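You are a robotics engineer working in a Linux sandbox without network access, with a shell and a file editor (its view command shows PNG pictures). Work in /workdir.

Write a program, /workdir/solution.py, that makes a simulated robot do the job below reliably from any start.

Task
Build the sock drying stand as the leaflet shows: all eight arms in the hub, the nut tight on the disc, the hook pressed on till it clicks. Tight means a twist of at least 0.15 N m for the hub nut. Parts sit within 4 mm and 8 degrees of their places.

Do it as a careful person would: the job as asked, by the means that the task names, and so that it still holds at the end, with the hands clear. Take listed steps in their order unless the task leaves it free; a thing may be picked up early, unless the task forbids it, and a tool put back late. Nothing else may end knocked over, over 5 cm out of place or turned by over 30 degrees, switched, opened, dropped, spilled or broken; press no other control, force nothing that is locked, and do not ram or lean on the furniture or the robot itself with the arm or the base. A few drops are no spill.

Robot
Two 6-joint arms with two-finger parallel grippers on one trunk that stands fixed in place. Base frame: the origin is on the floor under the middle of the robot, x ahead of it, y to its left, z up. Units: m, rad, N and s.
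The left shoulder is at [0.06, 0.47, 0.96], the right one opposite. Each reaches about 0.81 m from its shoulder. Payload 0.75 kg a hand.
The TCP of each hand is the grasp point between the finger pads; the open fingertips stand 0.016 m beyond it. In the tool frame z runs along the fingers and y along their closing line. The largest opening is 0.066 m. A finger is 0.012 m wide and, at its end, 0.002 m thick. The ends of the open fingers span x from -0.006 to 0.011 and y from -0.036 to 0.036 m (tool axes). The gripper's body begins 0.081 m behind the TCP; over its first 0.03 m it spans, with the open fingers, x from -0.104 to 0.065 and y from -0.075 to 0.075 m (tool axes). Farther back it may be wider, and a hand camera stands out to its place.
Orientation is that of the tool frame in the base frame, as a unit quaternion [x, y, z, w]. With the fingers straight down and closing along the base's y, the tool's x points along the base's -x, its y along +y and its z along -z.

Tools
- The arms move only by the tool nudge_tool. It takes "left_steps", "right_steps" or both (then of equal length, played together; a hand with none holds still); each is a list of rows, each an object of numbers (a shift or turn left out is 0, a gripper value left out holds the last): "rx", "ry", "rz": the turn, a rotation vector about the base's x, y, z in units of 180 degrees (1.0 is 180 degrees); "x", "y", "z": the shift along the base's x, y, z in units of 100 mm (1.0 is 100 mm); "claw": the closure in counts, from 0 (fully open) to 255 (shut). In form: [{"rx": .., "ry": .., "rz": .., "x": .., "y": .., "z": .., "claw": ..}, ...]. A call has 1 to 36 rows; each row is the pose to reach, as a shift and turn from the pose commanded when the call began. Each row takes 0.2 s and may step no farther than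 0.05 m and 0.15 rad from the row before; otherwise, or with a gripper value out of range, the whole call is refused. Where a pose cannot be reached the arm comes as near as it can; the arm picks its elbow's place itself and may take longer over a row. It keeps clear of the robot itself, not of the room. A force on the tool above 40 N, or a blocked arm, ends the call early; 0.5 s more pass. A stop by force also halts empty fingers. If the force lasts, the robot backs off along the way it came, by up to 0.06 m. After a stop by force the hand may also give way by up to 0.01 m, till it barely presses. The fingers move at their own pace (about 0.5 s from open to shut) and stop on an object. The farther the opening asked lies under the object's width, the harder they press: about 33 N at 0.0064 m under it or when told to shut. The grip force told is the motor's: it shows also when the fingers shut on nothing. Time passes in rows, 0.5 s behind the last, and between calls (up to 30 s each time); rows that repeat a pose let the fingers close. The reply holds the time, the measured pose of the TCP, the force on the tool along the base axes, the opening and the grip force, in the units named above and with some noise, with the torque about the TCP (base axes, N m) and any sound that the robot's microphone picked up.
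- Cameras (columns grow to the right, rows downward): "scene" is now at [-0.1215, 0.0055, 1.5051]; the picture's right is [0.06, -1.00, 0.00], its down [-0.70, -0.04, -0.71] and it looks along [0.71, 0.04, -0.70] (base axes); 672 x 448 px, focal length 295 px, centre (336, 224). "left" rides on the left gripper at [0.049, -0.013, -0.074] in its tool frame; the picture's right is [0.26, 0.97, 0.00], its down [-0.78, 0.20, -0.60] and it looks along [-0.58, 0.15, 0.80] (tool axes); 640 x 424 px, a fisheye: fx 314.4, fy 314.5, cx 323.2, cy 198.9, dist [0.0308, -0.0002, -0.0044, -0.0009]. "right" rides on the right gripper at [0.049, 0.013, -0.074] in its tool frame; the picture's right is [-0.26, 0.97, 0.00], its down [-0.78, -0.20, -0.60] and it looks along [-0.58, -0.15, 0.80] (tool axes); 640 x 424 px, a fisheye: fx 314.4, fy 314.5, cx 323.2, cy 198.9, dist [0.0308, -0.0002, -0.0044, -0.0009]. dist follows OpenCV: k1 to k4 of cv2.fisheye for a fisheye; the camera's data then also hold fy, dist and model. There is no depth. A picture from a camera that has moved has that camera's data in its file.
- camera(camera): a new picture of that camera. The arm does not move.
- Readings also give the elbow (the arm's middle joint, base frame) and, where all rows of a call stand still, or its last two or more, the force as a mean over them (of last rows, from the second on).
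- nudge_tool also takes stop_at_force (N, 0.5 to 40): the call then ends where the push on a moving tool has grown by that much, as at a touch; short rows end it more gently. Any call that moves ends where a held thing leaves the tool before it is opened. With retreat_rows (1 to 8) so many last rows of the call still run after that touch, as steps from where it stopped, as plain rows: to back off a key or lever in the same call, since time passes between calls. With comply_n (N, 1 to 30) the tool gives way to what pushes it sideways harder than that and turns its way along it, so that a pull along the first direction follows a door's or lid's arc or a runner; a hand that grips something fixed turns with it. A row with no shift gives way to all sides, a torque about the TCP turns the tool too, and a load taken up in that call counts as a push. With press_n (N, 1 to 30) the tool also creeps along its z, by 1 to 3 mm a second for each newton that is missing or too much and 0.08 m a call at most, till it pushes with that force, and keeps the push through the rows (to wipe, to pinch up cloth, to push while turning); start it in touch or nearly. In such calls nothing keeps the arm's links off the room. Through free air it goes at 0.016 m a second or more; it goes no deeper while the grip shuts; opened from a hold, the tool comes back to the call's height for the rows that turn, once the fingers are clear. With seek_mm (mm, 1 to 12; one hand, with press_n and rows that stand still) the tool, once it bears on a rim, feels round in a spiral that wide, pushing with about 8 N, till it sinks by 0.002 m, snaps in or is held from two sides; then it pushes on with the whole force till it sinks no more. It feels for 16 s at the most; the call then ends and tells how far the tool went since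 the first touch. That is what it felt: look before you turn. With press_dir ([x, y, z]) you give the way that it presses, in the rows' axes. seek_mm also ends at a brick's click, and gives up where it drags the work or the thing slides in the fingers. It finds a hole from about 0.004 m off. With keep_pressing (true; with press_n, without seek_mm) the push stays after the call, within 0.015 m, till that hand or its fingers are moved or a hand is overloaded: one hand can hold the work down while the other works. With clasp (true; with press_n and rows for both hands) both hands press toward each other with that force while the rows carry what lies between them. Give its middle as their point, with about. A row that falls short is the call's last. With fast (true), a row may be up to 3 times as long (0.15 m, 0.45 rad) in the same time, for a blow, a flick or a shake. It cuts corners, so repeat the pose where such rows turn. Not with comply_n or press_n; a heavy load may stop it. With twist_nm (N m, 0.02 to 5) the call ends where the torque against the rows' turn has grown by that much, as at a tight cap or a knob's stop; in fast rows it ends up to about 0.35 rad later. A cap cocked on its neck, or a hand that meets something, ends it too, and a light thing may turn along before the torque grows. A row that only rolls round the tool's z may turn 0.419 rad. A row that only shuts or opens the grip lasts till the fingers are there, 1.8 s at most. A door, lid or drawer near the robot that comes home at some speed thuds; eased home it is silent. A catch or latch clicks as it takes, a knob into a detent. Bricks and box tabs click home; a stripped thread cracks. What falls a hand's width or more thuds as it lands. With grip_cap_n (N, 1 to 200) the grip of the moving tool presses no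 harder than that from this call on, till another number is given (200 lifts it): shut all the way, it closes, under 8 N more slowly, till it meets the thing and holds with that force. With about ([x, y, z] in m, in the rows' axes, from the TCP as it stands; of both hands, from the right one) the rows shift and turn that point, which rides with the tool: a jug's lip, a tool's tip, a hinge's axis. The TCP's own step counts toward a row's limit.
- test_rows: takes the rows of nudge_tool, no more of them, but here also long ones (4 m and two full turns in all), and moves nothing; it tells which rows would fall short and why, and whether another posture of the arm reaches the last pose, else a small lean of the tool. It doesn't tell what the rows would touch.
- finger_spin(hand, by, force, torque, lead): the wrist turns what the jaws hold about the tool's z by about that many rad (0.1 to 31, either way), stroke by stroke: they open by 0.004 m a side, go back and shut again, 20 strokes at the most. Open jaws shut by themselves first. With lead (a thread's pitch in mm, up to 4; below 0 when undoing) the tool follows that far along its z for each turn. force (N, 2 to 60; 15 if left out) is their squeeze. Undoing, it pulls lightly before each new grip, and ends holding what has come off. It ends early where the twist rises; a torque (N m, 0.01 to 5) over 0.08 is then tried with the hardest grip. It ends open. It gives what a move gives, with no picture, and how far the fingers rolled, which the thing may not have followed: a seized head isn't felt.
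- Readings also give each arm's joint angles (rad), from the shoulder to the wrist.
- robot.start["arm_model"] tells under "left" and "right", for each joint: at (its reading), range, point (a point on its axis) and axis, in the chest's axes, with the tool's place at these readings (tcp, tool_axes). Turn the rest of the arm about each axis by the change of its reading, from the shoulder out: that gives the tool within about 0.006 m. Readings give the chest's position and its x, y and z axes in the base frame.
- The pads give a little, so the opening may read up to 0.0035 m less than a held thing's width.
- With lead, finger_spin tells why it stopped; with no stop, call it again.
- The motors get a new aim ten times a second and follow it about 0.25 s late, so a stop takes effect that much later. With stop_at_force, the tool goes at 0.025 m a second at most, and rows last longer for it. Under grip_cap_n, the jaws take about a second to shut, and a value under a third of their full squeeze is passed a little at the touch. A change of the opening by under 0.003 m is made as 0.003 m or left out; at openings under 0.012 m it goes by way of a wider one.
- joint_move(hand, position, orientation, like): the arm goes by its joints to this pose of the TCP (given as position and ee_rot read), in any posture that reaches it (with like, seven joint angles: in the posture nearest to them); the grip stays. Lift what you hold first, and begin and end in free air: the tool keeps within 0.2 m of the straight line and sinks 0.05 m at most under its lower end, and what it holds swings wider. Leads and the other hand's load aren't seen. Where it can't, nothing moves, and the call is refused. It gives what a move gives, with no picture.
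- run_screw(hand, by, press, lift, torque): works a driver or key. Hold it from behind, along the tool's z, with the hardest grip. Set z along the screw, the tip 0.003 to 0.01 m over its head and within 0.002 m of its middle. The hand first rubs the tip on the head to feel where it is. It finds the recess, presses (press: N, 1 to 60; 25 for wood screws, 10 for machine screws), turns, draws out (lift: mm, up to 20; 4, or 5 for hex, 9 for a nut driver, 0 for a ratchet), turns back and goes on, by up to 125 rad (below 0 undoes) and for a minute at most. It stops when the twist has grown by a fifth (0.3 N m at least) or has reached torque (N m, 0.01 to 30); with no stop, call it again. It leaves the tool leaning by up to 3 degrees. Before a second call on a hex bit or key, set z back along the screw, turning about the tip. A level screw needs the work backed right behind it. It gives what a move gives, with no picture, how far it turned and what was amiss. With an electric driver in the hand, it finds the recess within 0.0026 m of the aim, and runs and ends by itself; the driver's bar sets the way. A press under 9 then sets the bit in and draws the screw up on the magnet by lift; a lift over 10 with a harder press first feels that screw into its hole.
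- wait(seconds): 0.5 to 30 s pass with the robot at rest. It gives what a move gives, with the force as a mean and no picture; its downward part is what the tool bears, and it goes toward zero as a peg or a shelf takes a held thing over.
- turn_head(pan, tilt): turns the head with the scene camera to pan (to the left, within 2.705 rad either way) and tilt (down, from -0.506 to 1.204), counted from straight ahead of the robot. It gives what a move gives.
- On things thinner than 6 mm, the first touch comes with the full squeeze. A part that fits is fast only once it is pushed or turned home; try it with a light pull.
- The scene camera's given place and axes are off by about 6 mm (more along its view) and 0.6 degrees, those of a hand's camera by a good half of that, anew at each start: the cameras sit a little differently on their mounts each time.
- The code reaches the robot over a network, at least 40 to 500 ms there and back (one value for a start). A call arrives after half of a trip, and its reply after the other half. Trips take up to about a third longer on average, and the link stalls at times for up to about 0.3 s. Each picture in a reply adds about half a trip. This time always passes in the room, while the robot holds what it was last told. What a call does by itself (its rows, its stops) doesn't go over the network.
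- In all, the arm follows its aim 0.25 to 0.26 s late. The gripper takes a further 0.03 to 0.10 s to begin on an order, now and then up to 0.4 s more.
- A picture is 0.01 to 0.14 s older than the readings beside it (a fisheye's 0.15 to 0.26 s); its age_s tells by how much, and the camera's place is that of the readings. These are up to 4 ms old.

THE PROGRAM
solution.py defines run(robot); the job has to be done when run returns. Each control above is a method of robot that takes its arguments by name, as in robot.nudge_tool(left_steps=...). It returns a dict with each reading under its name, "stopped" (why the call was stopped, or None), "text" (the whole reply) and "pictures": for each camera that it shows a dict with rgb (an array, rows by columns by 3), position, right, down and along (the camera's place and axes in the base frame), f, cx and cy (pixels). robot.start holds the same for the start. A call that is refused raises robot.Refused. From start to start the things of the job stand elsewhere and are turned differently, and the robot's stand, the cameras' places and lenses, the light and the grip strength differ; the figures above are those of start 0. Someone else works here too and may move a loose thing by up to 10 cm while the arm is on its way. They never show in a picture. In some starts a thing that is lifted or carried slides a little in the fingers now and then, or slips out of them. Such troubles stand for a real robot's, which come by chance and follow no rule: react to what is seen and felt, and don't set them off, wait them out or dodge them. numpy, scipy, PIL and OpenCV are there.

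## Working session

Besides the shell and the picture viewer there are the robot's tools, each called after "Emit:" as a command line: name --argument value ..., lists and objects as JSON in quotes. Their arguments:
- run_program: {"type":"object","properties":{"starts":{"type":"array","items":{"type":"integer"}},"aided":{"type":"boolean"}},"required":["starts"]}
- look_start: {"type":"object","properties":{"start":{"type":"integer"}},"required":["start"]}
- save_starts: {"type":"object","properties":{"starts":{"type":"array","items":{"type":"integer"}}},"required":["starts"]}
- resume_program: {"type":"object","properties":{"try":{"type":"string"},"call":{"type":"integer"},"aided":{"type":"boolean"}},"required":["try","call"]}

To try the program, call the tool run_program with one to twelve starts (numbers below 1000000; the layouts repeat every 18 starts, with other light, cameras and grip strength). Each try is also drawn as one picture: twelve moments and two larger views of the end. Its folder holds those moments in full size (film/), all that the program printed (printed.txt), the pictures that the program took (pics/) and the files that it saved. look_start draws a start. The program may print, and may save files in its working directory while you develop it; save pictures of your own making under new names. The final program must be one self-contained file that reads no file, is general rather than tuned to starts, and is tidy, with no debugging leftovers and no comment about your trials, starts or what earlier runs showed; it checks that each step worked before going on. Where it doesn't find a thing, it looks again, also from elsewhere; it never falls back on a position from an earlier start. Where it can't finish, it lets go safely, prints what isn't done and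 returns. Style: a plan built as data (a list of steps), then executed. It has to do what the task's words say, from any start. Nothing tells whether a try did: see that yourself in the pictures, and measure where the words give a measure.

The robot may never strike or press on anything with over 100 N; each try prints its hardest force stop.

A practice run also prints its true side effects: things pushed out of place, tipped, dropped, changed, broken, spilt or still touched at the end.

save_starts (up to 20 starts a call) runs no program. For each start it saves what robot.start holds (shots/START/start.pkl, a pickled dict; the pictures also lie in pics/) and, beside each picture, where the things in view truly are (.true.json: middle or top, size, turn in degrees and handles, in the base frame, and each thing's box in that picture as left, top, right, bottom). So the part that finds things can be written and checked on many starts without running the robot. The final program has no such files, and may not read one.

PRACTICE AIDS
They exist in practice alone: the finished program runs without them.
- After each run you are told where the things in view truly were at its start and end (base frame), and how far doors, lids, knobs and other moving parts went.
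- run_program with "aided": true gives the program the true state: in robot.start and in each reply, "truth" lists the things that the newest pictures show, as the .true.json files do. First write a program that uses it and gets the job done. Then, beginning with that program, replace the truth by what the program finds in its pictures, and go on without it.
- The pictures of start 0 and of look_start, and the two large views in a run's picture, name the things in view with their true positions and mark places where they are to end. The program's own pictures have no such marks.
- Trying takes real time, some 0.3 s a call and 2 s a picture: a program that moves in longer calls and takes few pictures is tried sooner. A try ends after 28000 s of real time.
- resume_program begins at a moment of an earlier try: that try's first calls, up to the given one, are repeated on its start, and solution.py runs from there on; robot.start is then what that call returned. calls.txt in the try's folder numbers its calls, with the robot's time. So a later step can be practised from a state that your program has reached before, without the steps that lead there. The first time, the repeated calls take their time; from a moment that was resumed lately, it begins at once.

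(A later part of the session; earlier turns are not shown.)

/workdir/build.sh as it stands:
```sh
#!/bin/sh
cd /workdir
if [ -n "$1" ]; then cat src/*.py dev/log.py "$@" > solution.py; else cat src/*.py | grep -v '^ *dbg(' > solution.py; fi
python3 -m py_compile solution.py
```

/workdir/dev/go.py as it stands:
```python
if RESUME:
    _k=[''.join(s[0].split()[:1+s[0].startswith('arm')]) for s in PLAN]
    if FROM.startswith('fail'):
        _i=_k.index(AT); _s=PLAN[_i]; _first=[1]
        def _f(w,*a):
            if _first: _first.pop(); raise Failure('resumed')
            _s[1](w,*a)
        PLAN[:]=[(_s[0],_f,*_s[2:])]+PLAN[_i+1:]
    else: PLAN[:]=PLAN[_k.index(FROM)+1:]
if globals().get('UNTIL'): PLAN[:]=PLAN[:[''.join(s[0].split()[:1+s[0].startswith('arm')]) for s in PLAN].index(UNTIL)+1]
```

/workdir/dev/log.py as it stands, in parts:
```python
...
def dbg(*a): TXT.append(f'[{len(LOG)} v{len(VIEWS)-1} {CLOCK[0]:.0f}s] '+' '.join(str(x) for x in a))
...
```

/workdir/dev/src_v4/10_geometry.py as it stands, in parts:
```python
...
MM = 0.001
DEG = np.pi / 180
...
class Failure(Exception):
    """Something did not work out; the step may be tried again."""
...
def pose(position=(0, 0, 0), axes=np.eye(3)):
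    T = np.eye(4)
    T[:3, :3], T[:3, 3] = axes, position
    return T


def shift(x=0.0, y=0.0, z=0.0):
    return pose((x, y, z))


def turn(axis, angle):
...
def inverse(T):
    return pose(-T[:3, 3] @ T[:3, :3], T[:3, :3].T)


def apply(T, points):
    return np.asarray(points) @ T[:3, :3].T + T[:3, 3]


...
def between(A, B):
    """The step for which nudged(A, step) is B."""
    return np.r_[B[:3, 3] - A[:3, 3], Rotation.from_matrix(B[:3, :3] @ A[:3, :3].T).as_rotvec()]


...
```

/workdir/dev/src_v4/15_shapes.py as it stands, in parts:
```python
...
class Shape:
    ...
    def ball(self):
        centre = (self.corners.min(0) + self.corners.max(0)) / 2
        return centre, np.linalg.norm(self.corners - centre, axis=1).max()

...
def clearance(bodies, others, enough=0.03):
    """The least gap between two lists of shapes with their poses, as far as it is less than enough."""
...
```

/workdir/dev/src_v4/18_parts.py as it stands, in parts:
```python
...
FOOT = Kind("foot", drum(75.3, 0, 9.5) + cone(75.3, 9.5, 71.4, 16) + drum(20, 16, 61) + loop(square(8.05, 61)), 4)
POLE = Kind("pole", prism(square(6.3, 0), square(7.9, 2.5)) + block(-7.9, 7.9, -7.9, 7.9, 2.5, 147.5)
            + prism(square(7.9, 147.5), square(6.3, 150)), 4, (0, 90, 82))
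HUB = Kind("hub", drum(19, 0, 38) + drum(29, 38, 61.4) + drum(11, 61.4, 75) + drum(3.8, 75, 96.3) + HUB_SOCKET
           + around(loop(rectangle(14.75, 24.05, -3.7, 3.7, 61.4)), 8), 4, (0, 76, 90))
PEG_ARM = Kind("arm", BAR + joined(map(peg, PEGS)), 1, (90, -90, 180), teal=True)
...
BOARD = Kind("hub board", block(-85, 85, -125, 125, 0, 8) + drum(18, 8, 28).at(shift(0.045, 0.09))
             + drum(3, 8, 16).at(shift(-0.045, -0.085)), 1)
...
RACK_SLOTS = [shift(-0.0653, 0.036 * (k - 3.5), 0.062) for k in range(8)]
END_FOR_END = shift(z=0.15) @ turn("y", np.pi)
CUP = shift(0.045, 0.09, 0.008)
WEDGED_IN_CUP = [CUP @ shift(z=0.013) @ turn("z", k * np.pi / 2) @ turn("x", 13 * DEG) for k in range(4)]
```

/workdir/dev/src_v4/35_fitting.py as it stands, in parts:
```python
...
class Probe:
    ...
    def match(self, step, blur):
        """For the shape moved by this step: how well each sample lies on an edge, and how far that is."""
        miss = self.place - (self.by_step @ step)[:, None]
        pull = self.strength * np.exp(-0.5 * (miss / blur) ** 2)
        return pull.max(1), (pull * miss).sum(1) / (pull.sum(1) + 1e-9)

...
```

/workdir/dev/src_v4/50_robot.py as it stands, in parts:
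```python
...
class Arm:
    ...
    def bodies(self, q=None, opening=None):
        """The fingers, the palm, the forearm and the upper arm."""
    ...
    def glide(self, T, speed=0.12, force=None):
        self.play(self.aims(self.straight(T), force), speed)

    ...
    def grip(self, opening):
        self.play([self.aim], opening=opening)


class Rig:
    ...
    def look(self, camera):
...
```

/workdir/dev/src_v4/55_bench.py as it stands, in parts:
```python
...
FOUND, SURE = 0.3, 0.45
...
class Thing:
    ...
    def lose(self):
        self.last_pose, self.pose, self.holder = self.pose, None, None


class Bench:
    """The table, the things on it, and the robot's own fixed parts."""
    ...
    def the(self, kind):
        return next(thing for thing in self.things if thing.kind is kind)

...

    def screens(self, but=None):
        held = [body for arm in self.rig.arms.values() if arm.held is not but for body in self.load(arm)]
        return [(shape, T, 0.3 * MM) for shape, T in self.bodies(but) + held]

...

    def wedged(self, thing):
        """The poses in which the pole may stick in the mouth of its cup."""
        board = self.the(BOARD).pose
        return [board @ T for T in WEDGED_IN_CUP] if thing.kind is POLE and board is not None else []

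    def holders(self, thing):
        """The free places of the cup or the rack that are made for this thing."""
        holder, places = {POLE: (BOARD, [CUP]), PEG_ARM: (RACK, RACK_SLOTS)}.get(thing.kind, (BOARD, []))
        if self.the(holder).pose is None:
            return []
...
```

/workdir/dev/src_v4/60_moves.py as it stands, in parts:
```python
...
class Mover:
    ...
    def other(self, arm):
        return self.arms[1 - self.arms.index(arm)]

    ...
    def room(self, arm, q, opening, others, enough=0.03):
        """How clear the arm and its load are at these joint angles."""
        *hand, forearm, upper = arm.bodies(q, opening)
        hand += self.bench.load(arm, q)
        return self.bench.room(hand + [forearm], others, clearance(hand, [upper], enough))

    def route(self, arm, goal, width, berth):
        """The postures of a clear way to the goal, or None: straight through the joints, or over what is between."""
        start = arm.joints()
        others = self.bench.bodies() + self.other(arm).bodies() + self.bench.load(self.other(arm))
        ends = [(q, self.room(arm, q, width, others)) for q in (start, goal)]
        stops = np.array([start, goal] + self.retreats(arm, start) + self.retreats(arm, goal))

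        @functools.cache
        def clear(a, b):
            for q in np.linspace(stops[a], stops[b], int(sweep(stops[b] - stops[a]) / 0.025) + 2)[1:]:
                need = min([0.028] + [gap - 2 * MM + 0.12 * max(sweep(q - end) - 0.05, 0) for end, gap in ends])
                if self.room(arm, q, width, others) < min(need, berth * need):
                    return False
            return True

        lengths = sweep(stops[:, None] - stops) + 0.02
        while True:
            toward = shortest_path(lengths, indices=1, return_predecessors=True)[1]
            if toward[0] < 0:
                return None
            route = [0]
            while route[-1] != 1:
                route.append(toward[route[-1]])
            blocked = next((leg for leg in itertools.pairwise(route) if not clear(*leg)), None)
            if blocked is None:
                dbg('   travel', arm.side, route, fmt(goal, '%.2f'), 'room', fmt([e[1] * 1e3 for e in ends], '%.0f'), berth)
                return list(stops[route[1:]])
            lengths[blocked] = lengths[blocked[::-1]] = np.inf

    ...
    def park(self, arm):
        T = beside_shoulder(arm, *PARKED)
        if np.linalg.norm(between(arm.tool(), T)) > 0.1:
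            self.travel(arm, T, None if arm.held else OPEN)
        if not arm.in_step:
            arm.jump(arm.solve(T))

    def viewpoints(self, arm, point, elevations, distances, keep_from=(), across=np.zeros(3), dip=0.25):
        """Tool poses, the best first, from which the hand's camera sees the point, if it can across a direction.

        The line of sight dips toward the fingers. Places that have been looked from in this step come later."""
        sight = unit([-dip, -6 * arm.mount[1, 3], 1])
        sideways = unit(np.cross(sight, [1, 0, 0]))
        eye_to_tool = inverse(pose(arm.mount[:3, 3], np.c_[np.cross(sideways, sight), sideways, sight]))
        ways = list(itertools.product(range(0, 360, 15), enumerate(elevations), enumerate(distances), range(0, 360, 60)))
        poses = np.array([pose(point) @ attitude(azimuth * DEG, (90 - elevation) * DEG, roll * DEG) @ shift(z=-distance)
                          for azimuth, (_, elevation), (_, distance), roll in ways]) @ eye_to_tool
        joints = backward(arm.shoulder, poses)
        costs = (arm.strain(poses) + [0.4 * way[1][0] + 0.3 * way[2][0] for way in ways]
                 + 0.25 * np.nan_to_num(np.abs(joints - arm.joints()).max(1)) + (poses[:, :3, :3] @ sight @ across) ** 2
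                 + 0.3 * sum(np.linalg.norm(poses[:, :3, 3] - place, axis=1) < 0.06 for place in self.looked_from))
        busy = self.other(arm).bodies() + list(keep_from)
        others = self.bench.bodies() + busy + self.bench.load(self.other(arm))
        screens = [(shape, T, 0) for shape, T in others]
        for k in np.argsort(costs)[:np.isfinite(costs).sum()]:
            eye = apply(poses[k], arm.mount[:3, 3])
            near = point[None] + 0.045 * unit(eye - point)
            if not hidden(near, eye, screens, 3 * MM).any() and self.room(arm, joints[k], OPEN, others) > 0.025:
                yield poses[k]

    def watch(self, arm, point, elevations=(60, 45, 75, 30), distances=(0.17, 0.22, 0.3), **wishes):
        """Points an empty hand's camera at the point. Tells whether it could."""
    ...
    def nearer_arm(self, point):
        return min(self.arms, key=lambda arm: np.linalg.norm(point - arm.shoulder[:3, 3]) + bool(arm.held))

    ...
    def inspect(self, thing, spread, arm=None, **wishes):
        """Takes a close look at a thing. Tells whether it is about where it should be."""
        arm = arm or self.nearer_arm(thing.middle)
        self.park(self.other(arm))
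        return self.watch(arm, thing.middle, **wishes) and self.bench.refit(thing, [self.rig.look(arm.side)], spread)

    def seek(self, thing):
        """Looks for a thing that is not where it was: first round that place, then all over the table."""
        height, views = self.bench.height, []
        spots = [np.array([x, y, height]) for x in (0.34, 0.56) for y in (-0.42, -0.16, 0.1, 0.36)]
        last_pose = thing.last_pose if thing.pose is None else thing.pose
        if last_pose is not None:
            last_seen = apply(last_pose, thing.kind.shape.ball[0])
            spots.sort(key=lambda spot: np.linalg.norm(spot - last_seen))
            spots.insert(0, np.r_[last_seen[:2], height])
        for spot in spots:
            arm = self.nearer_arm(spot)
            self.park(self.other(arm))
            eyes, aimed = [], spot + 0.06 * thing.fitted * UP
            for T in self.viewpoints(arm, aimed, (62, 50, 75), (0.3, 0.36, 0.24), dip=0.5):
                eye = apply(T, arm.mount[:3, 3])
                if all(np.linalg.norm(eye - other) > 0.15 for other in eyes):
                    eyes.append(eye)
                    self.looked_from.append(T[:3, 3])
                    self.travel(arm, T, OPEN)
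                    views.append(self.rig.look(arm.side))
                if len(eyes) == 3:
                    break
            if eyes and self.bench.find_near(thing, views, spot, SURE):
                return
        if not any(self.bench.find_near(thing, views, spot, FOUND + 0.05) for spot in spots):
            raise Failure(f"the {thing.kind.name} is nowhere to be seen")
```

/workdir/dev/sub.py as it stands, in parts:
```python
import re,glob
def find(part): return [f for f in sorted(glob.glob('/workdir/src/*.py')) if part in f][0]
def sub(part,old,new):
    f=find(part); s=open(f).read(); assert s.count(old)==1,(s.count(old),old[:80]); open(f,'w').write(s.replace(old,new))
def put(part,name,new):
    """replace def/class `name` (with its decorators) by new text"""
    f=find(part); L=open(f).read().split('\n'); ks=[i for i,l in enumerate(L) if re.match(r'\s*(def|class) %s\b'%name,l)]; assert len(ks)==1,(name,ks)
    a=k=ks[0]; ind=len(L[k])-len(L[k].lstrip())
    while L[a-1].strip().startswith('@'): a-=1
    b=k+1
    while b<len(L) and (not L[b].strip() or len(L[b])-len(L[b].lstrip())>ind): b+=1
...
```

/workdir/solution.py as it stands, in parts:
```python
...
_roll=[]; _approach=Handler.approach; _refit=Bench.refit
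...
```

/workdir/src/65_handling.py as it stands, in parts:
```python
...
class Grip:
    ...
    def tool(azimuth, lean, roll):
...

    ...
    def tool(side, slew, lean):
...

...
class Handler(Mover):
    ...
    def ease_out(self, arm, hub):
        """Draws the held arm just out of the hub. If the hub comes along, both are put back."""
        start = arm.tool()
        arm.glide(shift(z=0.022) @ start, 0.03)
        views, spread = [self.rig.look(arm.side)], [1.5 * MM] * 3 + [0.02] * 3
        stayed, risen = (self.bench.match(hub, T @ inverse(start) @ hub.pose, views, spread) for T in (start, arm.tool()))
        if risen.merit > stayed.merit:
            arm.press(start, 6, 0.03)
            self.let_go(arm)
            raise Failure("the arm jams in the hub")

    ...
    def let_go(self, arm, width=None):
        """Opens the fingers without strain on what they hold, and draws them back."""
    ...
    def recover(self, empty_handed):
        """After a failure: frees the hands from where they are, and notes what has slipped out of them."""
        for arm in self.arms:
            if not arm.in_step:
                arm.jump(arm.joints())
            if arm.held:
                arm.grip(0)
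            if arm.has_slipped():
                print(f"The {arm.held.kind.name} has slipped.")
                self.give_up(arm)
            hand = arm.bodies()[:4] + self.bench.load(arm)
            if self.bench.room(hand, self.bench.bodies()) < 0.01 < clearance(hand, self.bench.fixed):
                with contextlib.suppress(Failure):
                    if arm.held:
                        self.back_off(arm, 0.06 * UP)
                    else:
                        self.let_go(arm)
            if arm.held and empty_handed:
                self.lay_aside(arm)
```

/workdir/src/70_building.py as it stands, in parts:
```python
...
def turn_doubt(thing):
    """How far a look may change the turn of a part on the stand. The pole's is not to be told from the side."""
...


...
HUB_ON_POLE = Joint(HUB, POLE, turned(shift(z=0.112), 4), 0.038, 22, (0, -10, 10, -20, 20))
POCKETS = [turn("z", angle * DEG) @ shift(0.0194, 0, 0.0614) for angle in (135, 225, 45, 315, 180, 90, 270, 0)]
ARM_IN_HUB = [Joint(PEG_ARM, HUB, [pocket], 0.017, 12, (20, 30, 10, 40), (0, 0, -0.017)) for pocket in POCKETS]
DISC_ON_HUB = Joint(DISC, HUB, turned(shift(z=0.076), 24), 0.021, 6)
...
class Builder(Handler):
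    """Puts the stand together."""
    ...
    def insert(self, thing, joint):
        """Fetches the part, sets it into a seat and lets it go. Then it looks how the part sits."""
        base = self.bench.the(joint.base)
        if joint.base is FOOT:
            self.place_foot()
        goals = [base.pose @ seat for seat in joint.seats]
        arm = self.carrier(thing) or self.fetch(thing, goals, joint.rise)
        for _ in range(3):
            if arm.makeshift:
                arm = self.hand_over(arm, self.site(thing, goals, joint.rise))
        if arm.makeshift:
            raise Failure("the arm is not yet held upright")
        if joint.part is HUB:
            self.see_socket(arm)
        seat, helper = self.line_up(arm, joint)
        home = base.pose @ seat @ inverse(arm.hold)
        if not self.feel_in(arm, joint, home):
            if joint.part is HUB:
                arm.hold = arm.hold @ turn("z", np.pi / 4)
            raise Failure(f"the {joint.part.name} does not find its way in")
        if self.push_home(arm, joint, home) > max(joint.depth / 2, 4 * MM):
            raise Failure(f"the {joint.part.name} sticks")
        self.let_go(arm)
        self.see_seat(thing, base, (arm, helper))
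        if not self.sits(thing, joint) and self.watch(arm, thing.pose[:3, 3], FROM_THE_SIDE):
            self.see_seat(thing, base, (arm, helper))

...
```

View /workdir/runs/057_start68/film.png

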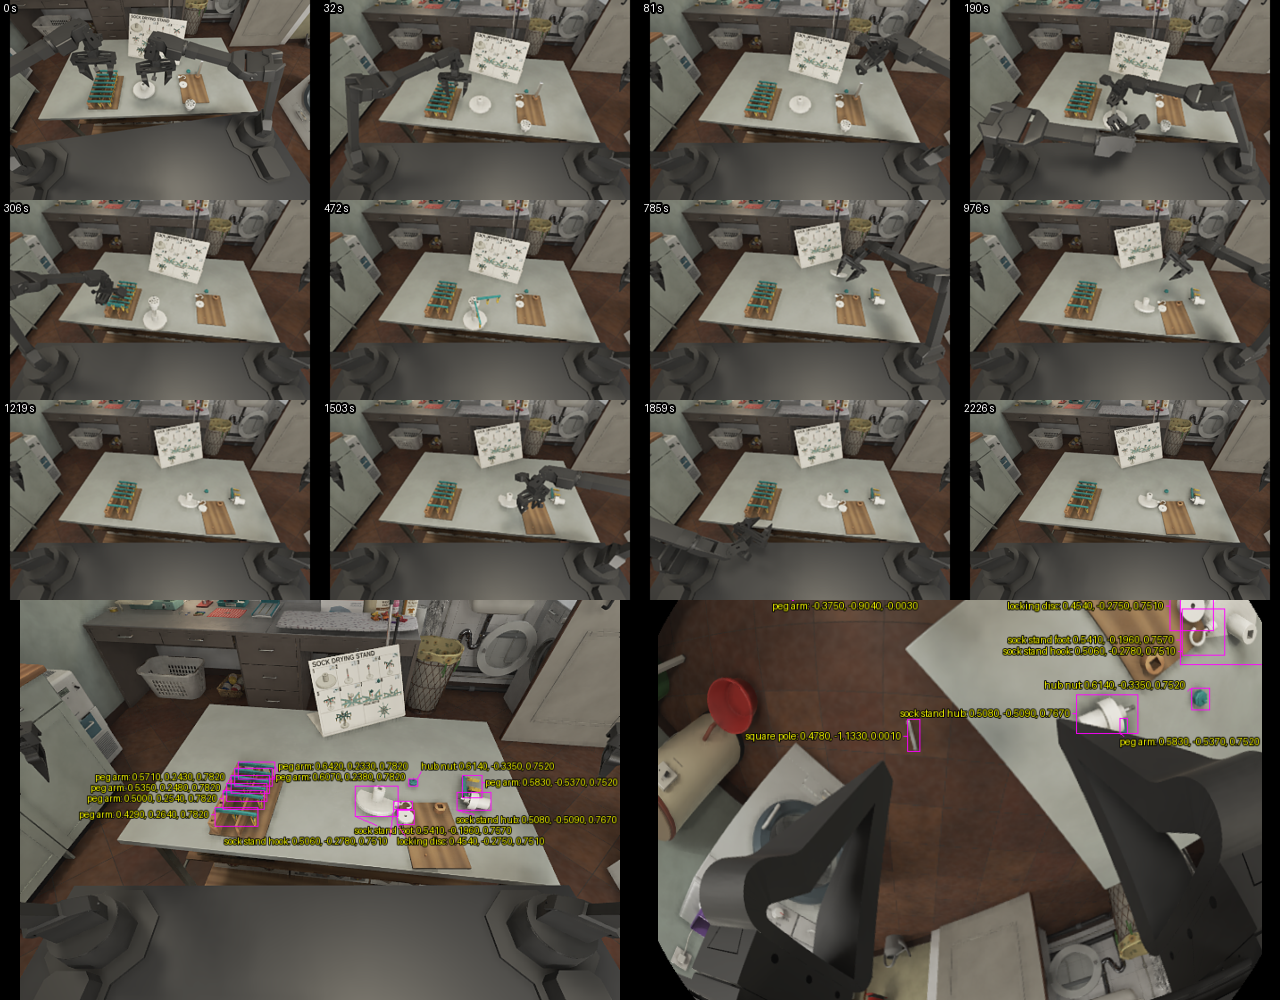

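```bash
cd /workdir && awk -F'[][ ]' '$2>=252 && $2<=303' runs/057_start68/dbg.txt | grep -v "settled" | sed 's/  */ /g' | cut -c1-140; echo; awk -F'[][ ]' '$2>=386 && $2<=428' runs/057_start42/dbg.txt | grep -v "settled" | sed 's/  */ /g' | cut -c1-140
```

```text
[252 v71 403s] refit hub m 0.50 s 149 0.8 -1.2 -0.3 7.6 6.2 -3.0 
[252 v71 403s] refit arm m 0.51 s 178 0.8 -4.3 -0.1 90.4 -47.0 -7.5 
[252 v71 403s] sits 1.4 0.0 1.2 74.9 64.6 -3.6
[252 v71 403s] TEST again 2
[252 v71 403s] fetch arm (0.6076549829015108, 1, 45, [0, 0])
[252 v71 403s] grasp arm right lean 20 x up 0.34 skew 0 cost 0.2
[252 v71 403s] travel left [0, 2, 1] 0.52 -0.38 1.82 -0.00 1.70 -0.00 room 26 30 1
[253 v71 410s] travel right [0, 16, 1] 0.84 0.45 1.24 0.32 1.14 2.08 room 30 29 1
[256 v72 422s] refit arm m 0.82 s 158 0.3 0.5 -1.1 -10.5 51.4 5.6 
[256 v72 422s] TEST rolled
[262 v72 428s] shut 0.0075 33.1 1.0 0.4 -1.0 6.4 -2.4 -1.4
[264 v73 430s] refit hub m 0.54 s 145 -1.2 -1.1 11.7 -9.3 31.8 -3.6 
[264 v73 430s] refit hub m 0.60 s 157 -1.1 -0.6 -0.0 2.9 31.5 -5.8 
[267 v73 436s] PRINT Trouble with 'arm 2 into the hub': the arm jams in the hub.
[267 v73 436s] MARK fail267
[267 v73 436s] 
[267 v73 436s] sits 2.0 3.2 12.9 -151.3 86.9 9.5
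[267 v73 436s] fetch arm (0.9263654936380012, 1, 31, [0, 0])
[267 v73 436s] grasp arm right lean 30 x up 0.50 skew 0 cost 0.6
[267 v73 436s] travel right [0, 1] 0.71 0.55 1.11 0.62 1.33 1.96 room 18 20 1
[269 v74 437s] refit arm m 0.35 s 78 -0.3 -0.8 1.5 3.2 -3.2 -8.9 
[269 v74 437s] TEST rolled
[276 v74 444s] shut 0.0 25.5 -0.2 -0.4 0.9 -13.0 4.2 -0.3
[278 v74 447s] PRINT Trouble with 'arm 2 into the hub': the fingers did not close on the arm.
[278 v74 447s] MARK fail278
[278 v74 447s] 
[278 v74 447s] travel right [0, 1] -0.53 -0.38 1.82 0.01 1.70 -0.01 room 30 30 1
[279 v74 452s] travel left [0, 1] -0.46 0.32 1.64 -0.89 1.34 -0.61 room 30 30 1
[281 v75 455s] travel left [0, 21, 1] -1.05 0.31 1.39 -0.03 1.38 -0.78 room 30 30 1
[283 v76 459s] travel left [0, 24, 1] -0.40 0.76 1.01 -0.95 1.54 -2.03 room 30 30 1
[285 v77 464s] stand m 0.53 s 828 -2.1 -0.9 0.9 -4.7 9.3 -21.4
[285 v77 464s] travel left [0, 1] 0.52 -0.38 1.82 -0.00 1.70 -0.00 room 30 30 1
[286 v77 472s] travel right [0, 12, 1] 1.26 0.17 1.94 -1.26 0.77 1.81 room 30 30 1
[288 v78 478s] refit arm m 0.23 s 74 -1.2 1.2 9.4 -16.8 15.1 -14.3 
[288 v78 478s] travel right [0, 1] 0.90 0.37 1.51 0.07 1.22 0.09 room 30 30 1
[290 v79 482s] travel right [0, 1] 0.47 0.47 1.57 0.90 1.01 1.96 room 30 30 1
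[292 v80 487s] travel right [0, 1] 0.38 0.43 1.50 0.61 1.50 -0.42 room 30 30 1
[294 v81 492s] refit arm m 0.00 s 0 0.0 0.0 0.0 0.0 0.0 0.0 
[294 v81 492s] refit arm m 0.00 s 0 0.0 0.0 0.0 0.0 0.0 0.0 
[294 v81 492s] wider m 0.31 s 154 -5.5 -0.2 -11.8 -33.0 -9.4 7.4
[294 v81 492s] refit arm m 0.31 s 154 -5.5 -0.2 -11.8 -33.0 -9.4 7.4 
[294 v81 492s] search arm m 0.33 s 161 370.9 16.2 930.5 0.00
[294 v81 492s] travel right [0, 1] 0.40 0.29 1.75 0.43 1.42 -0.35 room 30 30 1
[296 v82 496s] travel right [0, 1] 1.18 0.30 1.68 -0.30 1.44 0.32 room 30 30 1
[298 v83 499s] travel right [0, 1] 0.69 0.47 1.35 -0.02 1.39 -2.18 room 30 30 1
[300 v84 503s] refit arm m 0.00 s 0 0.0 0.0 0.0 0.0 0.0 0.0 
[300 v84 503s] refit arm m 0.01 s 2 -0.6 -0.8 -0.7 6.9 0.2 -10.4 
[300 v84 503s] refit arm m 0.23 s 143 -5.8 -3.0 -12.4 8.4 49.3 88.1 
[300 v84 503s] search arm m 0.47 s 139 254.1 35.3 908.4 0.47
[300 v84 503s] sits -41.2 -111.5 -19.9 1700.7 -20.1 414.6
[300 v84 503s] fetch arm (3.6647532644007175, 1, 23, [0, 0])
[300 v84 503s] grasp arm right lean 35 x up 0.57 skew 3 cost 0.9
[300 v84 503s] travel right [0, 15, 1] 1.31 0.36 2.40 -2.85 1.10 -1.96 room 30 10 1
[302 v85 515s] refit arm m 0.17 s 35 8.7 -3.1 -1.1 22.1 27.0 -40.8 
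[302 v85 515s] PRINT Trouble with 'arm 2 into the hub': the arm is not where it was.
[302 v85 515s] MARK fail302
[302 v85 515s] 
[302 v85 515s] travel right [0, 1] -0.53 -0.38 1.82 0.01 1.70 -0.01 room 9 30 1
[303 v85 524s] TEXT ['heard: thud, thud, thud, thud']

[386 v91 724s] PRINT Trouble with 'arm 3 into the hub': the arm jams in the hub.
[386 v91 724s] MARK fail386
[386 v91 724s] 
[386 v91 724s] sits -2.1 -4.1 16.1 221.4 103.8 -15.2
[386 v91 724s] fetch arm (0.7840683040754632, 0, 45, [0, 0])
[386 v91 724s] grasp arm left lean 20 x up 0.34 skew 0 cost 0.2
[386 v91 724s] travel left [0, 1] -0.78 0.40 1.31 -0.43 1.16 -2.54 room 17 24 1
[388 v92 725s] wider m 0.57 s 118 -5.2 0.8 -2.4 -10.4 50.2 -0.2
[388 v92 725s] refit arm m 0.57 s 118 -5.2 0.8 -2.4 -10.4 50.2 -0.2 
[393 v92 732s] shut 0.0 25.7 0.4 -0.0 -0.5 -1.5 -7.3 -5.3
[395 v92 736s] PRINT Trouble with 'arm 3 into the hub': the fingers did not close on the arm.
[395 v92 736s] MARK fail395
[395 v92 736s] 
[395 v92 736s] travel left [0, 1] 0.51 -0.38 1.82 0.00 1.70 -0.02 room 30 30 1
[396 v92 740s] travel right [0, 1] 0.54 0.23 1.83 1.01 1.02 0.72 room 30 27 1
[398 v93 744s] travel right [0, 25, 1] 1.41 0.41 1.54 -0.96 1.06 -2.14 room 28 30 1
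[401 v94 756s] travel right [0, 3, 15, 1] 0.53 0.65 1.07 0.78 1.36 2.09 room 28 30 1
[404 v95 768s] stand m 0.40 s 897 -1.2 -1.8 -0.7 -0.5 4.6 -23.5
[404 v95 768s] travel right [0, 1] -0.52 -0.37 1.82 0.00 1.70 0.00 room 30 30 1
[405 v95 777s] travel left [0, 1] -0.40 0.58 1.50 -1.16 1.49 0.93 room 30 27 1
[407 v96 782s] refit arm m 0.26 s 55 2.8 -0.1 -9.4 30.2 -48.1 30.4 
[407 v96 782s] travel left [0, 1] -0.60 0.33 1.69 -0.56 1.25 -0.03 room 30 30 1
[409 v97 785s] travel left [0, 14, 1] -1.23 0.63 1.13 0.28 1.67 -0.30 room 30 30 1
[411 v98 790s] travel left [0, 2, 1] -0.61 0.69 1.07 -0.22 1.50 1.78 room 30 30 1
[413 v99 795s] refit arm m 0.13 s 22 2.7 -1.6 3.0 -4.0 13.4 9.2 
[413 v99 795s] refit arm m 0.07 s 15 0.7 -1.3 1.0 -2.1 -0.4 0.7 
[413 v99 795s] refit arm m 0.15 s 27 2.1 1.8 0.9 -28.0 1.6 14.5 
[413 v99 795s] wider m 0.27 s 63 -5.6 1.0 -7.3 197.0 17.3 8.1
[413 v99 795s] refit arm m 0.27 s 63 -5.6 1.0 -7.3 197.0 17.3 8.1 
[413 v99 795s] search arm m 0.32 s 67 367.8 19.7 934.5 0.00
[413 v99 795s] travel left [0, 1] -1.43 0.18 2.03 0.89 1.12 0.57 room 30 30 1
[415 v100 801s] travel left [0, 1] -0.67 0.46 1.19 -0.02 1.57 1.69 room 30 30 1
[417 v101 804s] travel left [0, 1] -1.56 0.38 1.59 0.88 1.33 1.90 room 30 30 1
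[419 v102 809s] refit arm m 0.15 s 62 2.8 -1.7 3.9 -12.6 6.0 1.1 
[419 v102 809s] refit arm m 0.11 s 33 1.7 -1.7 0.8 -8.6 4.3 11.3 
[419 v102 809s] refit arm m 0.15 s 36 2.1 1.8 0.8 -26.7 1.6 15.0 
[419 v102 809s] refit arm m 0.15 s 103 3.3 1.4 -4.8 174.7 33.4 37.7 
[419 v102 809s] search arm m 0.15 s 36 550.4 266.0 798.7 0.00
[419 v102 809s] travel left [0, 10, 1] -0.61 0.49 1.38 0.20 0.92 1.56 room 30 30 1
[421 v103 816s] travel left [0, 1] -1.04 0.34 1.66 0.95 0.74 2.37 room 30 30 1
[423 v104 821s] travel left [0, 14, 1] -0.98 0.60 1.96 2.02 0.81 0.60 room 29 27 1
[424 v104 825s] TEXT ['stopped in row 12 (left hand): the force on the tool passed its limit at 52 N (the readings are from after the stop);
[424 v104 825s] PRINT Trouble with 'arm 3 into the hub': stopped in row 12 (left hand): the force on the tool passed its limit at 52 N (the 
[424 v104 825s] MARK fail424
[424 v104 825s] 
[425 v104 826s] travel left [0, 1] 0.51 -0.38 1.82 0.00 1.70 -0.02 room 28 30 1
[426 v104 834s] travel right [0, 1] 0.43 0.32 1.51 0.88 1.44 0.70 room 30 30 1
[428 v105 838s] travel right [0, 1] 0.87 0.12 1.80 0.44 0.81 1.07 room 30 30 1
```

```bash
cd /workdir && python3 - <<'E'
import sys; sys.path.insert(0,'dev')
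from sub import *
P='POCKETS = [turn("z", angle * DEG) @ shift(0.0194, 0, 0.0614) for angle in (135, 225, 45, 315, 180, 90, 270, 0)]\n'
sub('70_',P,'')
sub('18_','END_FOR_END =',P+'END_FOR_END =')
put('55_','wedged','''
    def wedged(self, thing):
        """The poses in which a lost thing may stick: an arm in the pocket that it was at, the pole in its cup's mouth."""
        board, hub = self.the(BOARD).pose, self.the(HUB)
        if thing.kind is PEG_ARM and hub.fitted:
            seats = [hub.pose @ pocket @ turn("y", 0.06) for pocket in POCKETS]
            return [T for T in seats if np.linalg.norm(between(T, thing.last_pose) / np.repeat([0.06, 0.4], 3)) < 1]
        return [board @ T for T in WEDGED_IN_CUP] if thing.kind is POLE and board is not None else []
''')
sub('55_','''    def screens(self, but=None):
''','''    def lost_on_stand(self, thing):
        stand = [(part.kind.shape, part.pose) for part in self.things if part.fitted]
        lost = thing.pose is None and thing.last_pose is not None
        return lost and clearance([(thing.kind.shape, thing.last_pose)], stand) < 0.01

    def obstacles(self):
        """What the hands keep clear of on their way: the known things, and those that may still hang on the stand."""
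        return self.bodies() + [(thing.kind.shape, thing.last_pose) for thing in filter(self.lost_on_stand, self.things)]

    def screens(self, but=None):
''')
sub('60_','others = self.bench.bodies() + self.other(arm).bodies()','others = self.bench.obstacles() + self.other(arm).bodies()')
sub('60_','others = self.bench.bodies() + busy','others = self.bench.obstacles() + busy')
sub('65_','if self.bench.room(hand, self.bench.bodies()) < 0.01','if self.bench.room(hand, self.bench.obstacles()) < 0.01')
put('70_','seek','''
    def seek(self, thing):
        """A part that was last seen on the stand may have moved with it, so then the stand is sought first."""
        if self.bench.lost_on_stand(thing):
            foot = self.bench.the(FOOT)
            place = inverse(foot.pose) @ thing.last_pose
            super().seek(foot)
            thing.pose = foot.pose @ place
            if self.inspect(thing, [2 * MM, 2 * MM, 4 * MM, 0.04, 0.04, turn_doubt(thing)], elevations=(20, 30, 45)):
                return
            thing.lose()
        super().seek(thing)
''')
sub('65_','''        start = arm.tool()
        arm.glide(shift(z=0.022)''','''        thing, start = arm.held, arm.tool()
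        arm.glide(shift(z=0.022)''')
sub('65_','''            self.let_go(arm)
            raise Failure("the arm jams in the hub")''','''            self.let_go(arm)
            thing.pose = thing.last_pose
            thing.lose()
            raise Failure("the arm jams in the hub")''')
E
sed -n '135,232p' src/40_search.py; grep -n "screens = \[(shape, T, 0) for shape, T in others\]" src/60_moves.py
```

```text
    showing = [view for view in views if view.shows(view.project(point), 15)
               and not hidden(point[None], view.pose[:3, 3], view.screens)[0]]
    return sorted(showing, key=lambda view: np.linalg.norm(view.pose[:3, 3] - point))[:count]


def colours(kind, T, view, screens=()):
    """The colours in which a view shows the thing's first solid."""
    hull = kind.shape.hulls[0]
    points = apply(T, np.random.default_rng(0).dirichlet(np.full(len(hull), 3 / len(hull)), 40) @ hull)
    pixels = view.project(points)
    seen = view.shows(pixels) & ~hidden(points, view.pose[:3, 3], view.screens + list(screens))
    return view.rgb[tuple(np.rint(pixels[seen]).astype(int).T[::-1])]


def is_teal(rgb, white):
    red, green, blue = np.moveaxis(rgb / white, -1, 0)
    return (green > 1.18 * red + 5) & (blue > 1.11 * red)


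def teal_share(kind, T, views, screens):
    """How much of the thing looks teal. Where little of it is seen, it has the benefit of the doubt."""
    marks = [is_teal(colours(kind, T, view, screens), view.white) for view in views]
    return np.concatenate(marks + [np.full(4, kind.teal)]).mean()


def evenness(shape, T, views, screens):
    """From 0, where only one side of the shape lies on edges, as it would on any straight line, to 1."""
    weaker, both = 0.0, 1e-9
    for probe in (Probe(shape, T, view, screens, 4) for view in views):
        if probe.count > 5:
            offsets, found = probe.pixels - probe.pixels.mean(0), probe.weight * probe.match(np.zeros(6), 0.8)[0]
            side = offsets @ np.linalg.svd(offsets, full_matrices=False)[2][1] > 0
            weaker, both = weaker + min(found[side].sum(), found[~side].sum()), both + found.sum()
    return 2 * weaker / both


def fallen_arm_guesses(relief, height, others):
    """Likely poses of an arm that lies anyhow: along the longest teal streak that the other things do not explain."""
    steps = [np.arange(0, extent, 4 * MM) for extent in (*relief.size * CELL, 0.23)]
    points = np.stack(np.meshgrid(*steps), -1).reshape(-1, 3) + [*relief.origin, height + 3 * MM]
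    known = [(shape, T, 0) for shape, T in others if shape in (PEG_ARM.shape, NUT.shape)]
    votes = np.zeros(len(points))
    for view in relief.views:
        marks = np.where(is_teal(view.rgb, view.white), 1, -0.7) * ~screened(view, view.screens) * ~screened(view, known, 2)
        pixels = view.project(points)
        seen = view.shows(pixels)
        votes[seen] += marks[tuple(np.rint(pixels[seen]).astype(int).T[::-1])]
    points = points[votes > max(1.5, 0.6 * votes.max())]
    if len(points) < 25:
        return []
    streaks = [points[(np.linalg.norm(np.cross(points - a, unit(b - a)), axis=1) < 8 * MM)
                      & (np.linalg.norm(points - (a + b) / 2, axis=1) < 0.08 * (np.linalg.norm(b - a) > 0.02))]
               for a, b in np.random.default_rng(0).choice(points, (300, 2))]
    streak = max(streaks + [points[:3]], key=len)
    middle = streak.mean(0)
    axes = np.linalg.svd(streak - middle, full_matrices=False)[2].T
    lengthwise = pose(middle, axes * np.linalg.det(axes))
    poses = [lengthwise @ turn("z", end) @ turn("x", roll * DEG) @ shift(-along * MM, 0, -7 * MM)
             for end in (0, np.pi) for roll in range(0, 360, 15) for along in range(36, 85, 8)]
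    poses = [T for T in poses if apply(T, PEG_ARM.shape.corners)[:, 2].min() > height - 0.01]
    return ranked(PEG_ARM.shape, poses, best_views(relief.views, middle, 4), [(*body, 0) for body in others])[:8]


def search(kind, relief, heights, others):
    """The best fit of a thing that rests somewhere in the relief, clear of the other things."""
    screens = [(shape, T, -0.5 * MM) for shape, T in others]
    middle, radius = kind.shape.ball
    lean = min(0.1, 0.1 * (0.04 / radius) ** 2)
    spread, tries = [3 * MM] * 3 + [lean, lean, 5 * MM / radius if kind.sides else 0.001], 3
    best, guesses = Fit(None), itertools.chain(*(relief.guesses(kind, rest, heights) for rest in kind.rests))
    if kind is POLE:
        spread, tries = [8 * MM] * 3 + [0.08, 0.08, 0.12], 8
    if kind is PEG_ARM:
        spread, guesses = [4 * MM] * 3 + [0.1] * 3, fallen_arm_guesses(relief, heights[0], others)
    for T in guesses:
        if clearance([(kind.shape, T)], others, 0) < -9.5 * MM:
            continue
        views = best_views(relief.views, apply(T, middle))
        found = fit(kind.shape, T, spread, views, screens, tries=tries)
        if (found.merit > best.merit and found.support > 600 * radius
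                and (kind is FOOT or (teal_share(kind, found.pose, views, screens) > 0.5) == kind.teal)
                and evenness(kind.shape, found.pose, views, screens) > 0.4):
            best = found
    return best


def look_alike(kind, T, views, screens):
    """The best fit among the poses that look much like T: slid along the thing's length, or turned about its axis."""
    changes = [np.eye(4)]
    if kind in (PEG_ARM, POLE):
        changes += [pose(np.eye(3)[2 * (kind is POLE)] * slide * MM) for slide in range(-60, 61, 3)]
    if kind.sides > 1:
        changes += [turn("z", angle * DEG) for angle in range(-180 // kind.sides, 180 // kind.sides, 5)]
    likely = ranked(kind.shape, [T @ change for change in changes], views, screens)[:3]
    return max((fit(kind.shape, T, [1.5 * MM] * 3 + [0.04] * 3, views, screens, tries=1) for T in likely),
               key=lambda found: found.merit)


150:        screens = [(shape, T, 0) for shape, T in others]
```

```bash
cd /workdir && python3 - <<'E'
import sys; sys.path.insert(0,'dev')
from sub import *
put('70_','seek','''
    def seek(self, thing):
        """A part that was last seen on the stand may have moved with it, so then the stand is sought first."""
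        bench, foot = self.bench, self.bench.the(FOOT)
        if bench.lost_on_stand(thing):
            place = inverse(foot.pose) @ thing.last_pose
            super().seek(foot)
            thing.last_pose = foot.pose @ place
            arm, middle = self.nearer_arm(foot.middle), apply(thing.last_pose, thing.kind.shape.ball[0])
            self.park(self.other(arm))
            views = [self.rig.look(arm.side) for elevations in ((20, 30), (45, 35)) if self.watch(arm, middle, elevations)]
            spread = [2 * MM, 2 * MM, 4 * MM, 0.04, 0.04, turn_doubt(thing)]
            best = max((bench.match(thing, T, views, spread) for T in bench.wedged(thing) + [thing.last_pose]),
                       key=lambda found: found.merit)
            if best.merit > FOUND:
                thing.pose = best.pose
                return
        super().seek(thing)
''')
E
cat > dev/jam.py <<'E'
_insert=Builder.insert; _n=[]; _roll=[]; _slip=[]
def _insert_again(self,thing,joint):
    first=thing.kind is PEG_ARM and joint not in _n
    if first: _n.append(joint); _slip[:]=[1] if len(_n) in (2,3,5) else []
    _insert(self,thing,joint)
    if first and len(_n) in (1,4):
        dbg('TEST again',len(_n)); _roll[:]=[0.2*(-1)**len(_n)]; _insert(self,thing,joint)
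Builder.insert=_insert_again
_refit=Bench.refit
def _rolled(self,thing,views,spread,frame=None,wider=None):
    found=_refit(self,thing,views,spread,frame,wider)
    if found and _roll and thing.kind is PEG_ARM: thing.pose=thing.pose@shift(z=0.008)@turn('x',_roll.pop())@shift(z=-0.008); dbg('TEST rolled')
    return found
Bench.refit=_rolled
_push=Builder.push_home
def _slipping(arm,joint,home):
    if _slip: _slip.pop(); dbg('TEST slip at %.1f'%(1e3*(arm.tool()[2,3]-home[2,3]))); arm.grip(0.02); arm.glide(shift(z=0.014)@arm.tool()); arm.hold=inverse(arm.tool())@shift(z=-0.014)@arm.tool()@arm.hold; arm.width=None; raise Failure('test slip')
    return _push(arm,joint,home)
Builder.push_home=staticmethod(_slipping)
UNTIL='arm6'
E
./build.sh dev/jam.py dev/go.py
```

```text
(no output)
```

Emit:
run_program --starts '[89,42,1026,68,1028]' --aided true

```text
start 89: the program ran to its end; ended at 722 s after 439 calls; force stops 0; side effects: none; picture: runs/058_start89/film.png
truly, at the start (base frame, m): sock stand foot middle [0.448, 0.078, 0.774], turned -37.0 degrees; square pole middle [0.506, -0.307, 0.826], turned -86.0 degrees; sock stand hub middle [0.448, -0.194, 0.8], turned -51.0 degrees; peg arm middle [0.282, 0.406, 0.787], turned -94.0 degrees; peg arm middle [0.318, 0.403, 0.787], turned -94.0 degrees; peg arm middle [0.354, 0.401, 0.787], turned -94.0 degrees; peg arm middle [0.389, 0.398, 0.787], turned -94.0 degrees; peg arm middle [0.425, 0.395, 0.787], turned -94.0 degrees; peg arm middle [0.461, 0.393, 0.787], turned -94.0 degrees; peg arm middle [0.497, 0.39, 0.787], turned -94.0 degrees; peg arm middle [0.533, 0.388, 0.787], turned -94.0 degrees; locking disc middle [0.293, -0.324, 0.756], turned 159.0 degrees; hub nut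 middle [0.249, -0.19, 0.758], turned -161.0 degrees; sock stand hook middle [0.398, -0.282, 0.758], turned 127.0 degrees; arm board middle [0.407, 0.392, 0.774], turned -94.0 degrees; hub board middle [0.413, -0.269, 0.757], turned -86.0 degrees
truly, at the end (base frame, m): sock stand foot middle [0.377, 0.063, 0.774], turned -45.0 degrees; square pole middle [0.377, 0.063, 0.835], turned -135.0 degrees; sock stand hub middle [0.376, 0.062, 0.92], turned 45.0 degrees; peg arm middle [0.273, 0.405, 0.787], turned -93.0 degrees; peg arm middle [0.319, 0.12, 0.914], turned 135.0 degrees; peg arm middle [0.375, -0.019, 0.913], turned -90.0 degrees; peg arm middle [0.433, 0.004, 0.914], turned -45.0 degrees; peg arm middle [0.319, 0.005, 0.912], turned -135.0 degrees; peg arm middle [0.434, 0.119, 0.915], turned 45.0 degrees; peg arm middle [0.295, 0.063, 0.913], turned 180.0 degrees; peg arm middle [0.525, 0.392, 0.787], turned -93.0 degrees; locking disc middle [0.292, -0.323, 0.756], turned 159.0 degrees; hub nut middle [0.249, -0.19, 0.758], turned -161.0 degrees; sock stand hook middle [0.397, -0.283, 0.758], turned 127.0 degrees; arm board middle [0.398, 0.394, 0.774], turned -93.0 degrees
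The stand is built.

start 42: the program ran to its end; ended at 1280 s after 598 calls; force stops 0; side effects: none; picture: runs/058_start42/film.png
truly, at the start (base frame, m): sock stand foot middle [0.571, -0.045, 0.767], turned -135.0 degrees; square pole middle [0.638, -0.423, 0.82], turned -77.0 degrees; sock stand hub middle [0.615, -0.351, 0.794], turned -104.0 degrees; peg arm middle [0.417, 0.183, 0.781], turned -80.0 degrees; peg arm middle [0.452, 0.189, 0.781], turned -80.0 degrees; peg arm middle [0.488, 0.195, 0.781], turned -80.0 degrees; peg arm middle [0.523, 0.202, 0.781], turned -80.0 degrees; peg arm middle [0.559, 0.208, 0.781], turned -80.0 degrees; peg arm middle [0.594, 0.214, 0.781], turned -80.0 degrees; peg arm middle [0.63, 0.22, 0.781], turned -80.0 degrees; peg arm middle [0.665, 0.227, 0.781], turned -80.0 degrees; locking disc middle [0.468, -0.353, 0.75], turned 155.0 degrees; hub nut middle [0.369, -0.394, 0.751], turned -21.0 degrees; sock stand hook middle [0.54, -0.337, 0.752], turned 108.0 degrees; hub board middle [0.54, -0.399, 0.751], turned -77.0 degrees; arm board middle [0.542, 0.201, 0.768], turned -80.0 degrees
truly, at the end (base frame, m): sock stand foot middle [0.382, -0.01, 0.767], turned -127.0 degrees; square pole middle [0.381, -0.01, 0.828], turned -37.0 degrees; sock stand hub middle [0.381, -0.01, 0.914], turned -37.0 degrees; peg arm middle [0.43, 0.055, 0.907], turned 53.0 degrees; peg arm middle [0.316, 0.039, 0.906], turned 143.0 degrees; peg arm middle [0.301, -0.021, 0.906], turned -172.0 degrees; peg arm middle [0.37, 0.07, 0.906], turned 98.0 degrees; peg arm middle [0.332, -0.074, 0.907], turned -127.0 degrees; peg arm middle [0.445, -0.059, 0.908], turned -37.0 degrees; peg arm middle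 [0.621, 0.226, 0.781], turned -80.0 degrees; peg arm middle [0.656, 0.232, 0.781], turned -80.0 degrees; locking disc middle [0.468, -0.353, 0.75], turned 155.0 degrees; hub nut middle [0.369, -0.394, 0.751], turned -21.0 degrees; sock stand hook middle [0.54, -0.337, 0.752], turned 108.0 degrees
The stand is built.

start 1026: the program ran to its end; ended at 902 s after 486 calls; force stops 0; side effects: none; picture: runs/058_start1026/film.png
truly, at the start (base frame, m): sock stand foot middle [0.56, 0.007, 0.775], turned 132.0 degrees; square pole middle [0.603, -0.385, 0.827], turned -96.0 degrees; sock stand hub middle [0.504, -0.329, 0.801], turned 64.0 degrees; peg arm middle [0.436, 0.251, 0.788], turned -82.0 degrees; peg arm middle [0.471, 0.257, 0.788], turned -82.0 degrees; peg arm middle [0.507, 0.262, 0.788], turned -82.0 degrees; peg arm middle [0.543, 0.267, 0.788], turned -82.0 degrees; peg arm middle [0.578, 0.272, 0.788], turned -82.0 degrees; peg arm middle [0.614, 0.278, 0.788], turned -82.0 degrees; peg arm middle [0.649, 0.283, 0.788], turned -82.0 degrees; peg arm middle [0.685, 0.288, 0.788], turned -82.0 degrees; locking disc middle [0.667, -0.381, 0.749], turned 37.0 degrees; hub nut middle [0.426, -0.396, 0.767], turned 64.0 degrees; sock stand hook middle [0.344, -0.323, 0.751], turned -111.0 degrees; hub board middle [0.518, -0.331, 0.758], turned -96.0 degrees
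truly, at the end (base frame, m): sock stand foot middle [0.4, 0.066, 0.775], turned 144.0 degrees; square pole middle [0.399, 0.066, 0.835], turned -36.0 degrees; sock stand hub middle [0.398, 0.066, 0.921], turned 144.0 degrees; peg arm middle [0.319, 0.053, 0.913], turned -171.0 degrees; peg arm middle [0.385, 0.146, 0.915], turned 99.0 degrees; peg arm middle [0.333, 0.113, 0.913], turned 144.0 degrees; peg arm middle [0.539, 0.268, 0.788], turned -82.0 degrees; peg arm middle [0.412, -0.014, 0.914], turned -81.0 degrees; peg arm middle [0.478, 0.079, 0.916], turned 9.0 degrees; peg arm middle [0.351, 0.0, 0.913], turned -126.0 degrees; peg arm middle [0.682, 0.289, 0.788], turned -82.0 degrees; locking disc middle [0.667, -0.381, 0.749], turned 37.0 degrees; hub nut middle [0.425, -0.396, 0.767], turned 64.0 degrees; sock stand hook middle [0.344, -0.323, 0.751], turned -111.0 degrees
The hub has slipped.
The stand is built.

start 68: the program ran to its end; ended at 719 s after 439 calls; force stops 0; side effects: none; picture: runs/058_start68/film.png
truly, at the start (base frame, m): sock stand foot middle [0.494, 0.004, 0.768], turned 47.0 degrees; square pole middle [0.544, -0.379, 0.821], turned -97.0 degrees; sock stand hub middle [0.305, -0.255, 0.786], turned -11.0 degrees; peg arm middle [0.393, 0.269, 0.782], turned -98.0 degrees; peg arm middle [0.429, 0.264, 0.782], turned -98.0 degrees; peg arm middle [0.465, 0.259, 0.782], turned -98.0 degrees; peg arm middle [0.5, 0.253, 0.782], turned -98.0 degrees; peg arm middle [0.536, 0.248, 0.782], turned -98.0 degrees; peg arm middle [0.572, 0.243, 0.782], turned -98.0 degrees; peg arm middle [0.607, 0.238, 0.782], turned -98.0 degrees; peg arm middle [0.643, 0.232, 0.782], turned -98.0 degrees;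 locking disc middle [0.49, -0.263, 0.751], turned 36.0 degrees; hub nut middle [0.614, -0.335, 0.752], turned 73.0 degrees; sock stand hook middle [0.56, -0.271, 0.752], turned -3.0 degrees; arm board middle [0.518, 0.247, 0.769], turned -98.0 degrees; hub board middle [0.46, -0.324, 0.752], turned -97.0 degrees
truly, at the end (base frame, m): sock stand foot middle [0.377, 0.032, 0.768], turned 60.0 degrees; square pole middle [0.377, 0.032, 0.829], turned -120.0 degrees; sock stand hub middle [0.376, 0.032, 0.914], turned -120.0 degrees; peg arm middle [0.355, 0.11, 0.908], turned 105.0 degrees; peg arm middle [0.298, 0.011, 0.906], turned -165.0 degrees; peg arm middle [0.397, -0.046, 0.908], turned -75.0 degrees; peg arm middle [0.306, 0.072, 0.907], turned 150.0 degrees; peg arm middle [0.533, 0.25, 0.782], turned -98.0 degrees; peg arm middle [0.454, 0.052, 0.91], turned 15.0 degrees; peg arm middle [0.335, -0.038, 0.907], turned -120.0 degrees; peg arm middle [0.64, 0.235, 0.782], turned -98.0 degrees; locking disc middle [0.489, -0.263, 0.751], turned 36.0 degrees; hub nut middle [0.614, -0.335, 0.752], turned 73.0 degrees; sock stand hook middle [0.558, -0.27, 0.752], turned -4.0 degrees
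The stand is built.

start 1028: the program ran to its end; ended at 826 s after 459 calls; force stops 0; side effects: none; picture: runs/058_start1028/film.png
truly, at the start (base frame, m): sock stand foot middle [0.437, -0.096, 0.767], turned 158.0 degrees; square pole middle [0.483, -0.408, 0.82], turned -96.0 degrees; sock stand hub middle [0.562, -0.318, 0.785], turned -78.0 degrees; peg arm middle [0.33, 0.186, 0.781], turned -70.0 degrees; peg arm middle [0.364, 0.198, 0.781], turned -70.0 degrees; peg arm middle [0.398, 0.21, 0.781], turned -70.0 degrees; peg arm middle [0.432, 0.222, 0.781], turned -70.0 degrees; peg arm middle [0.466, 0.234, 0.781], turned -70.0 degrees; peg arm middle [0.5, 0.246, 0.781], turned -70.0 degrees; peg arm middle [0.534, 0.259, 0.781], turned -70.0 degrees; peg arm middle [0.568, 0.271, 0.781], turned -70.0 degrees; locking disc middle [0.558, -0.417, 0.742], turned -85.0 degrees; hub nut middle [0.398, -0.346, 0.759], turned 164.0 degrees; sock stand hook middle [0.244, -0.402, 0.743], turned 21.0 degrees; arm board middle [0.45, 0.224, 0.768], turned -70.0 degrees; hub board middle [0.398, -0.354, 0.751], turned -96.0 degrees
truly, at the end (base frame, m): sock stand foot middle [0.3, 0.011, 0.767], turned 146.0 degrees; square pole middle [0.3, 0.011, 0.828], turned 56.0 degrees; sock stand hub middle [0.299, 0.011, 0.914], turned -34.0 degrees; peg arm middle [0.22, -0.005, 0.905], turned -169.0 degrees; peg arm middle [0.315, -0.068, 0.907], turned -79.0 degrees; peg arm middle [0.283, 0.09, 0.907], turned 101.0 degrees; peg arm middle [0.378, 0.027, 0.909], turned 11.0 degrees; peg arm middle [0.254, -0.057, 0.906], turned -124.0 degrees; peg arm middle [0.231, 0.055, 0.906], turned 146.0 degrees; peg arm middle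 [0.528, 0.262, 0.781], turned -69.0 degrees; peg arm middle [0.562, 0.274, 0.781], turned -69.0 degrees; locking disc middle [0.558, -0.417, 0.742], turned -85.0 degrees; hub nut middle [0.395, -0.346, 0.759], turned 163.0 degrees; sock stand hook middle [0.242, -0.401, 0.744], turned 19.0 degrees; hub board middle [0.395, -0.354, 0.751], turned -97.0 degrees
The stand is built.
```

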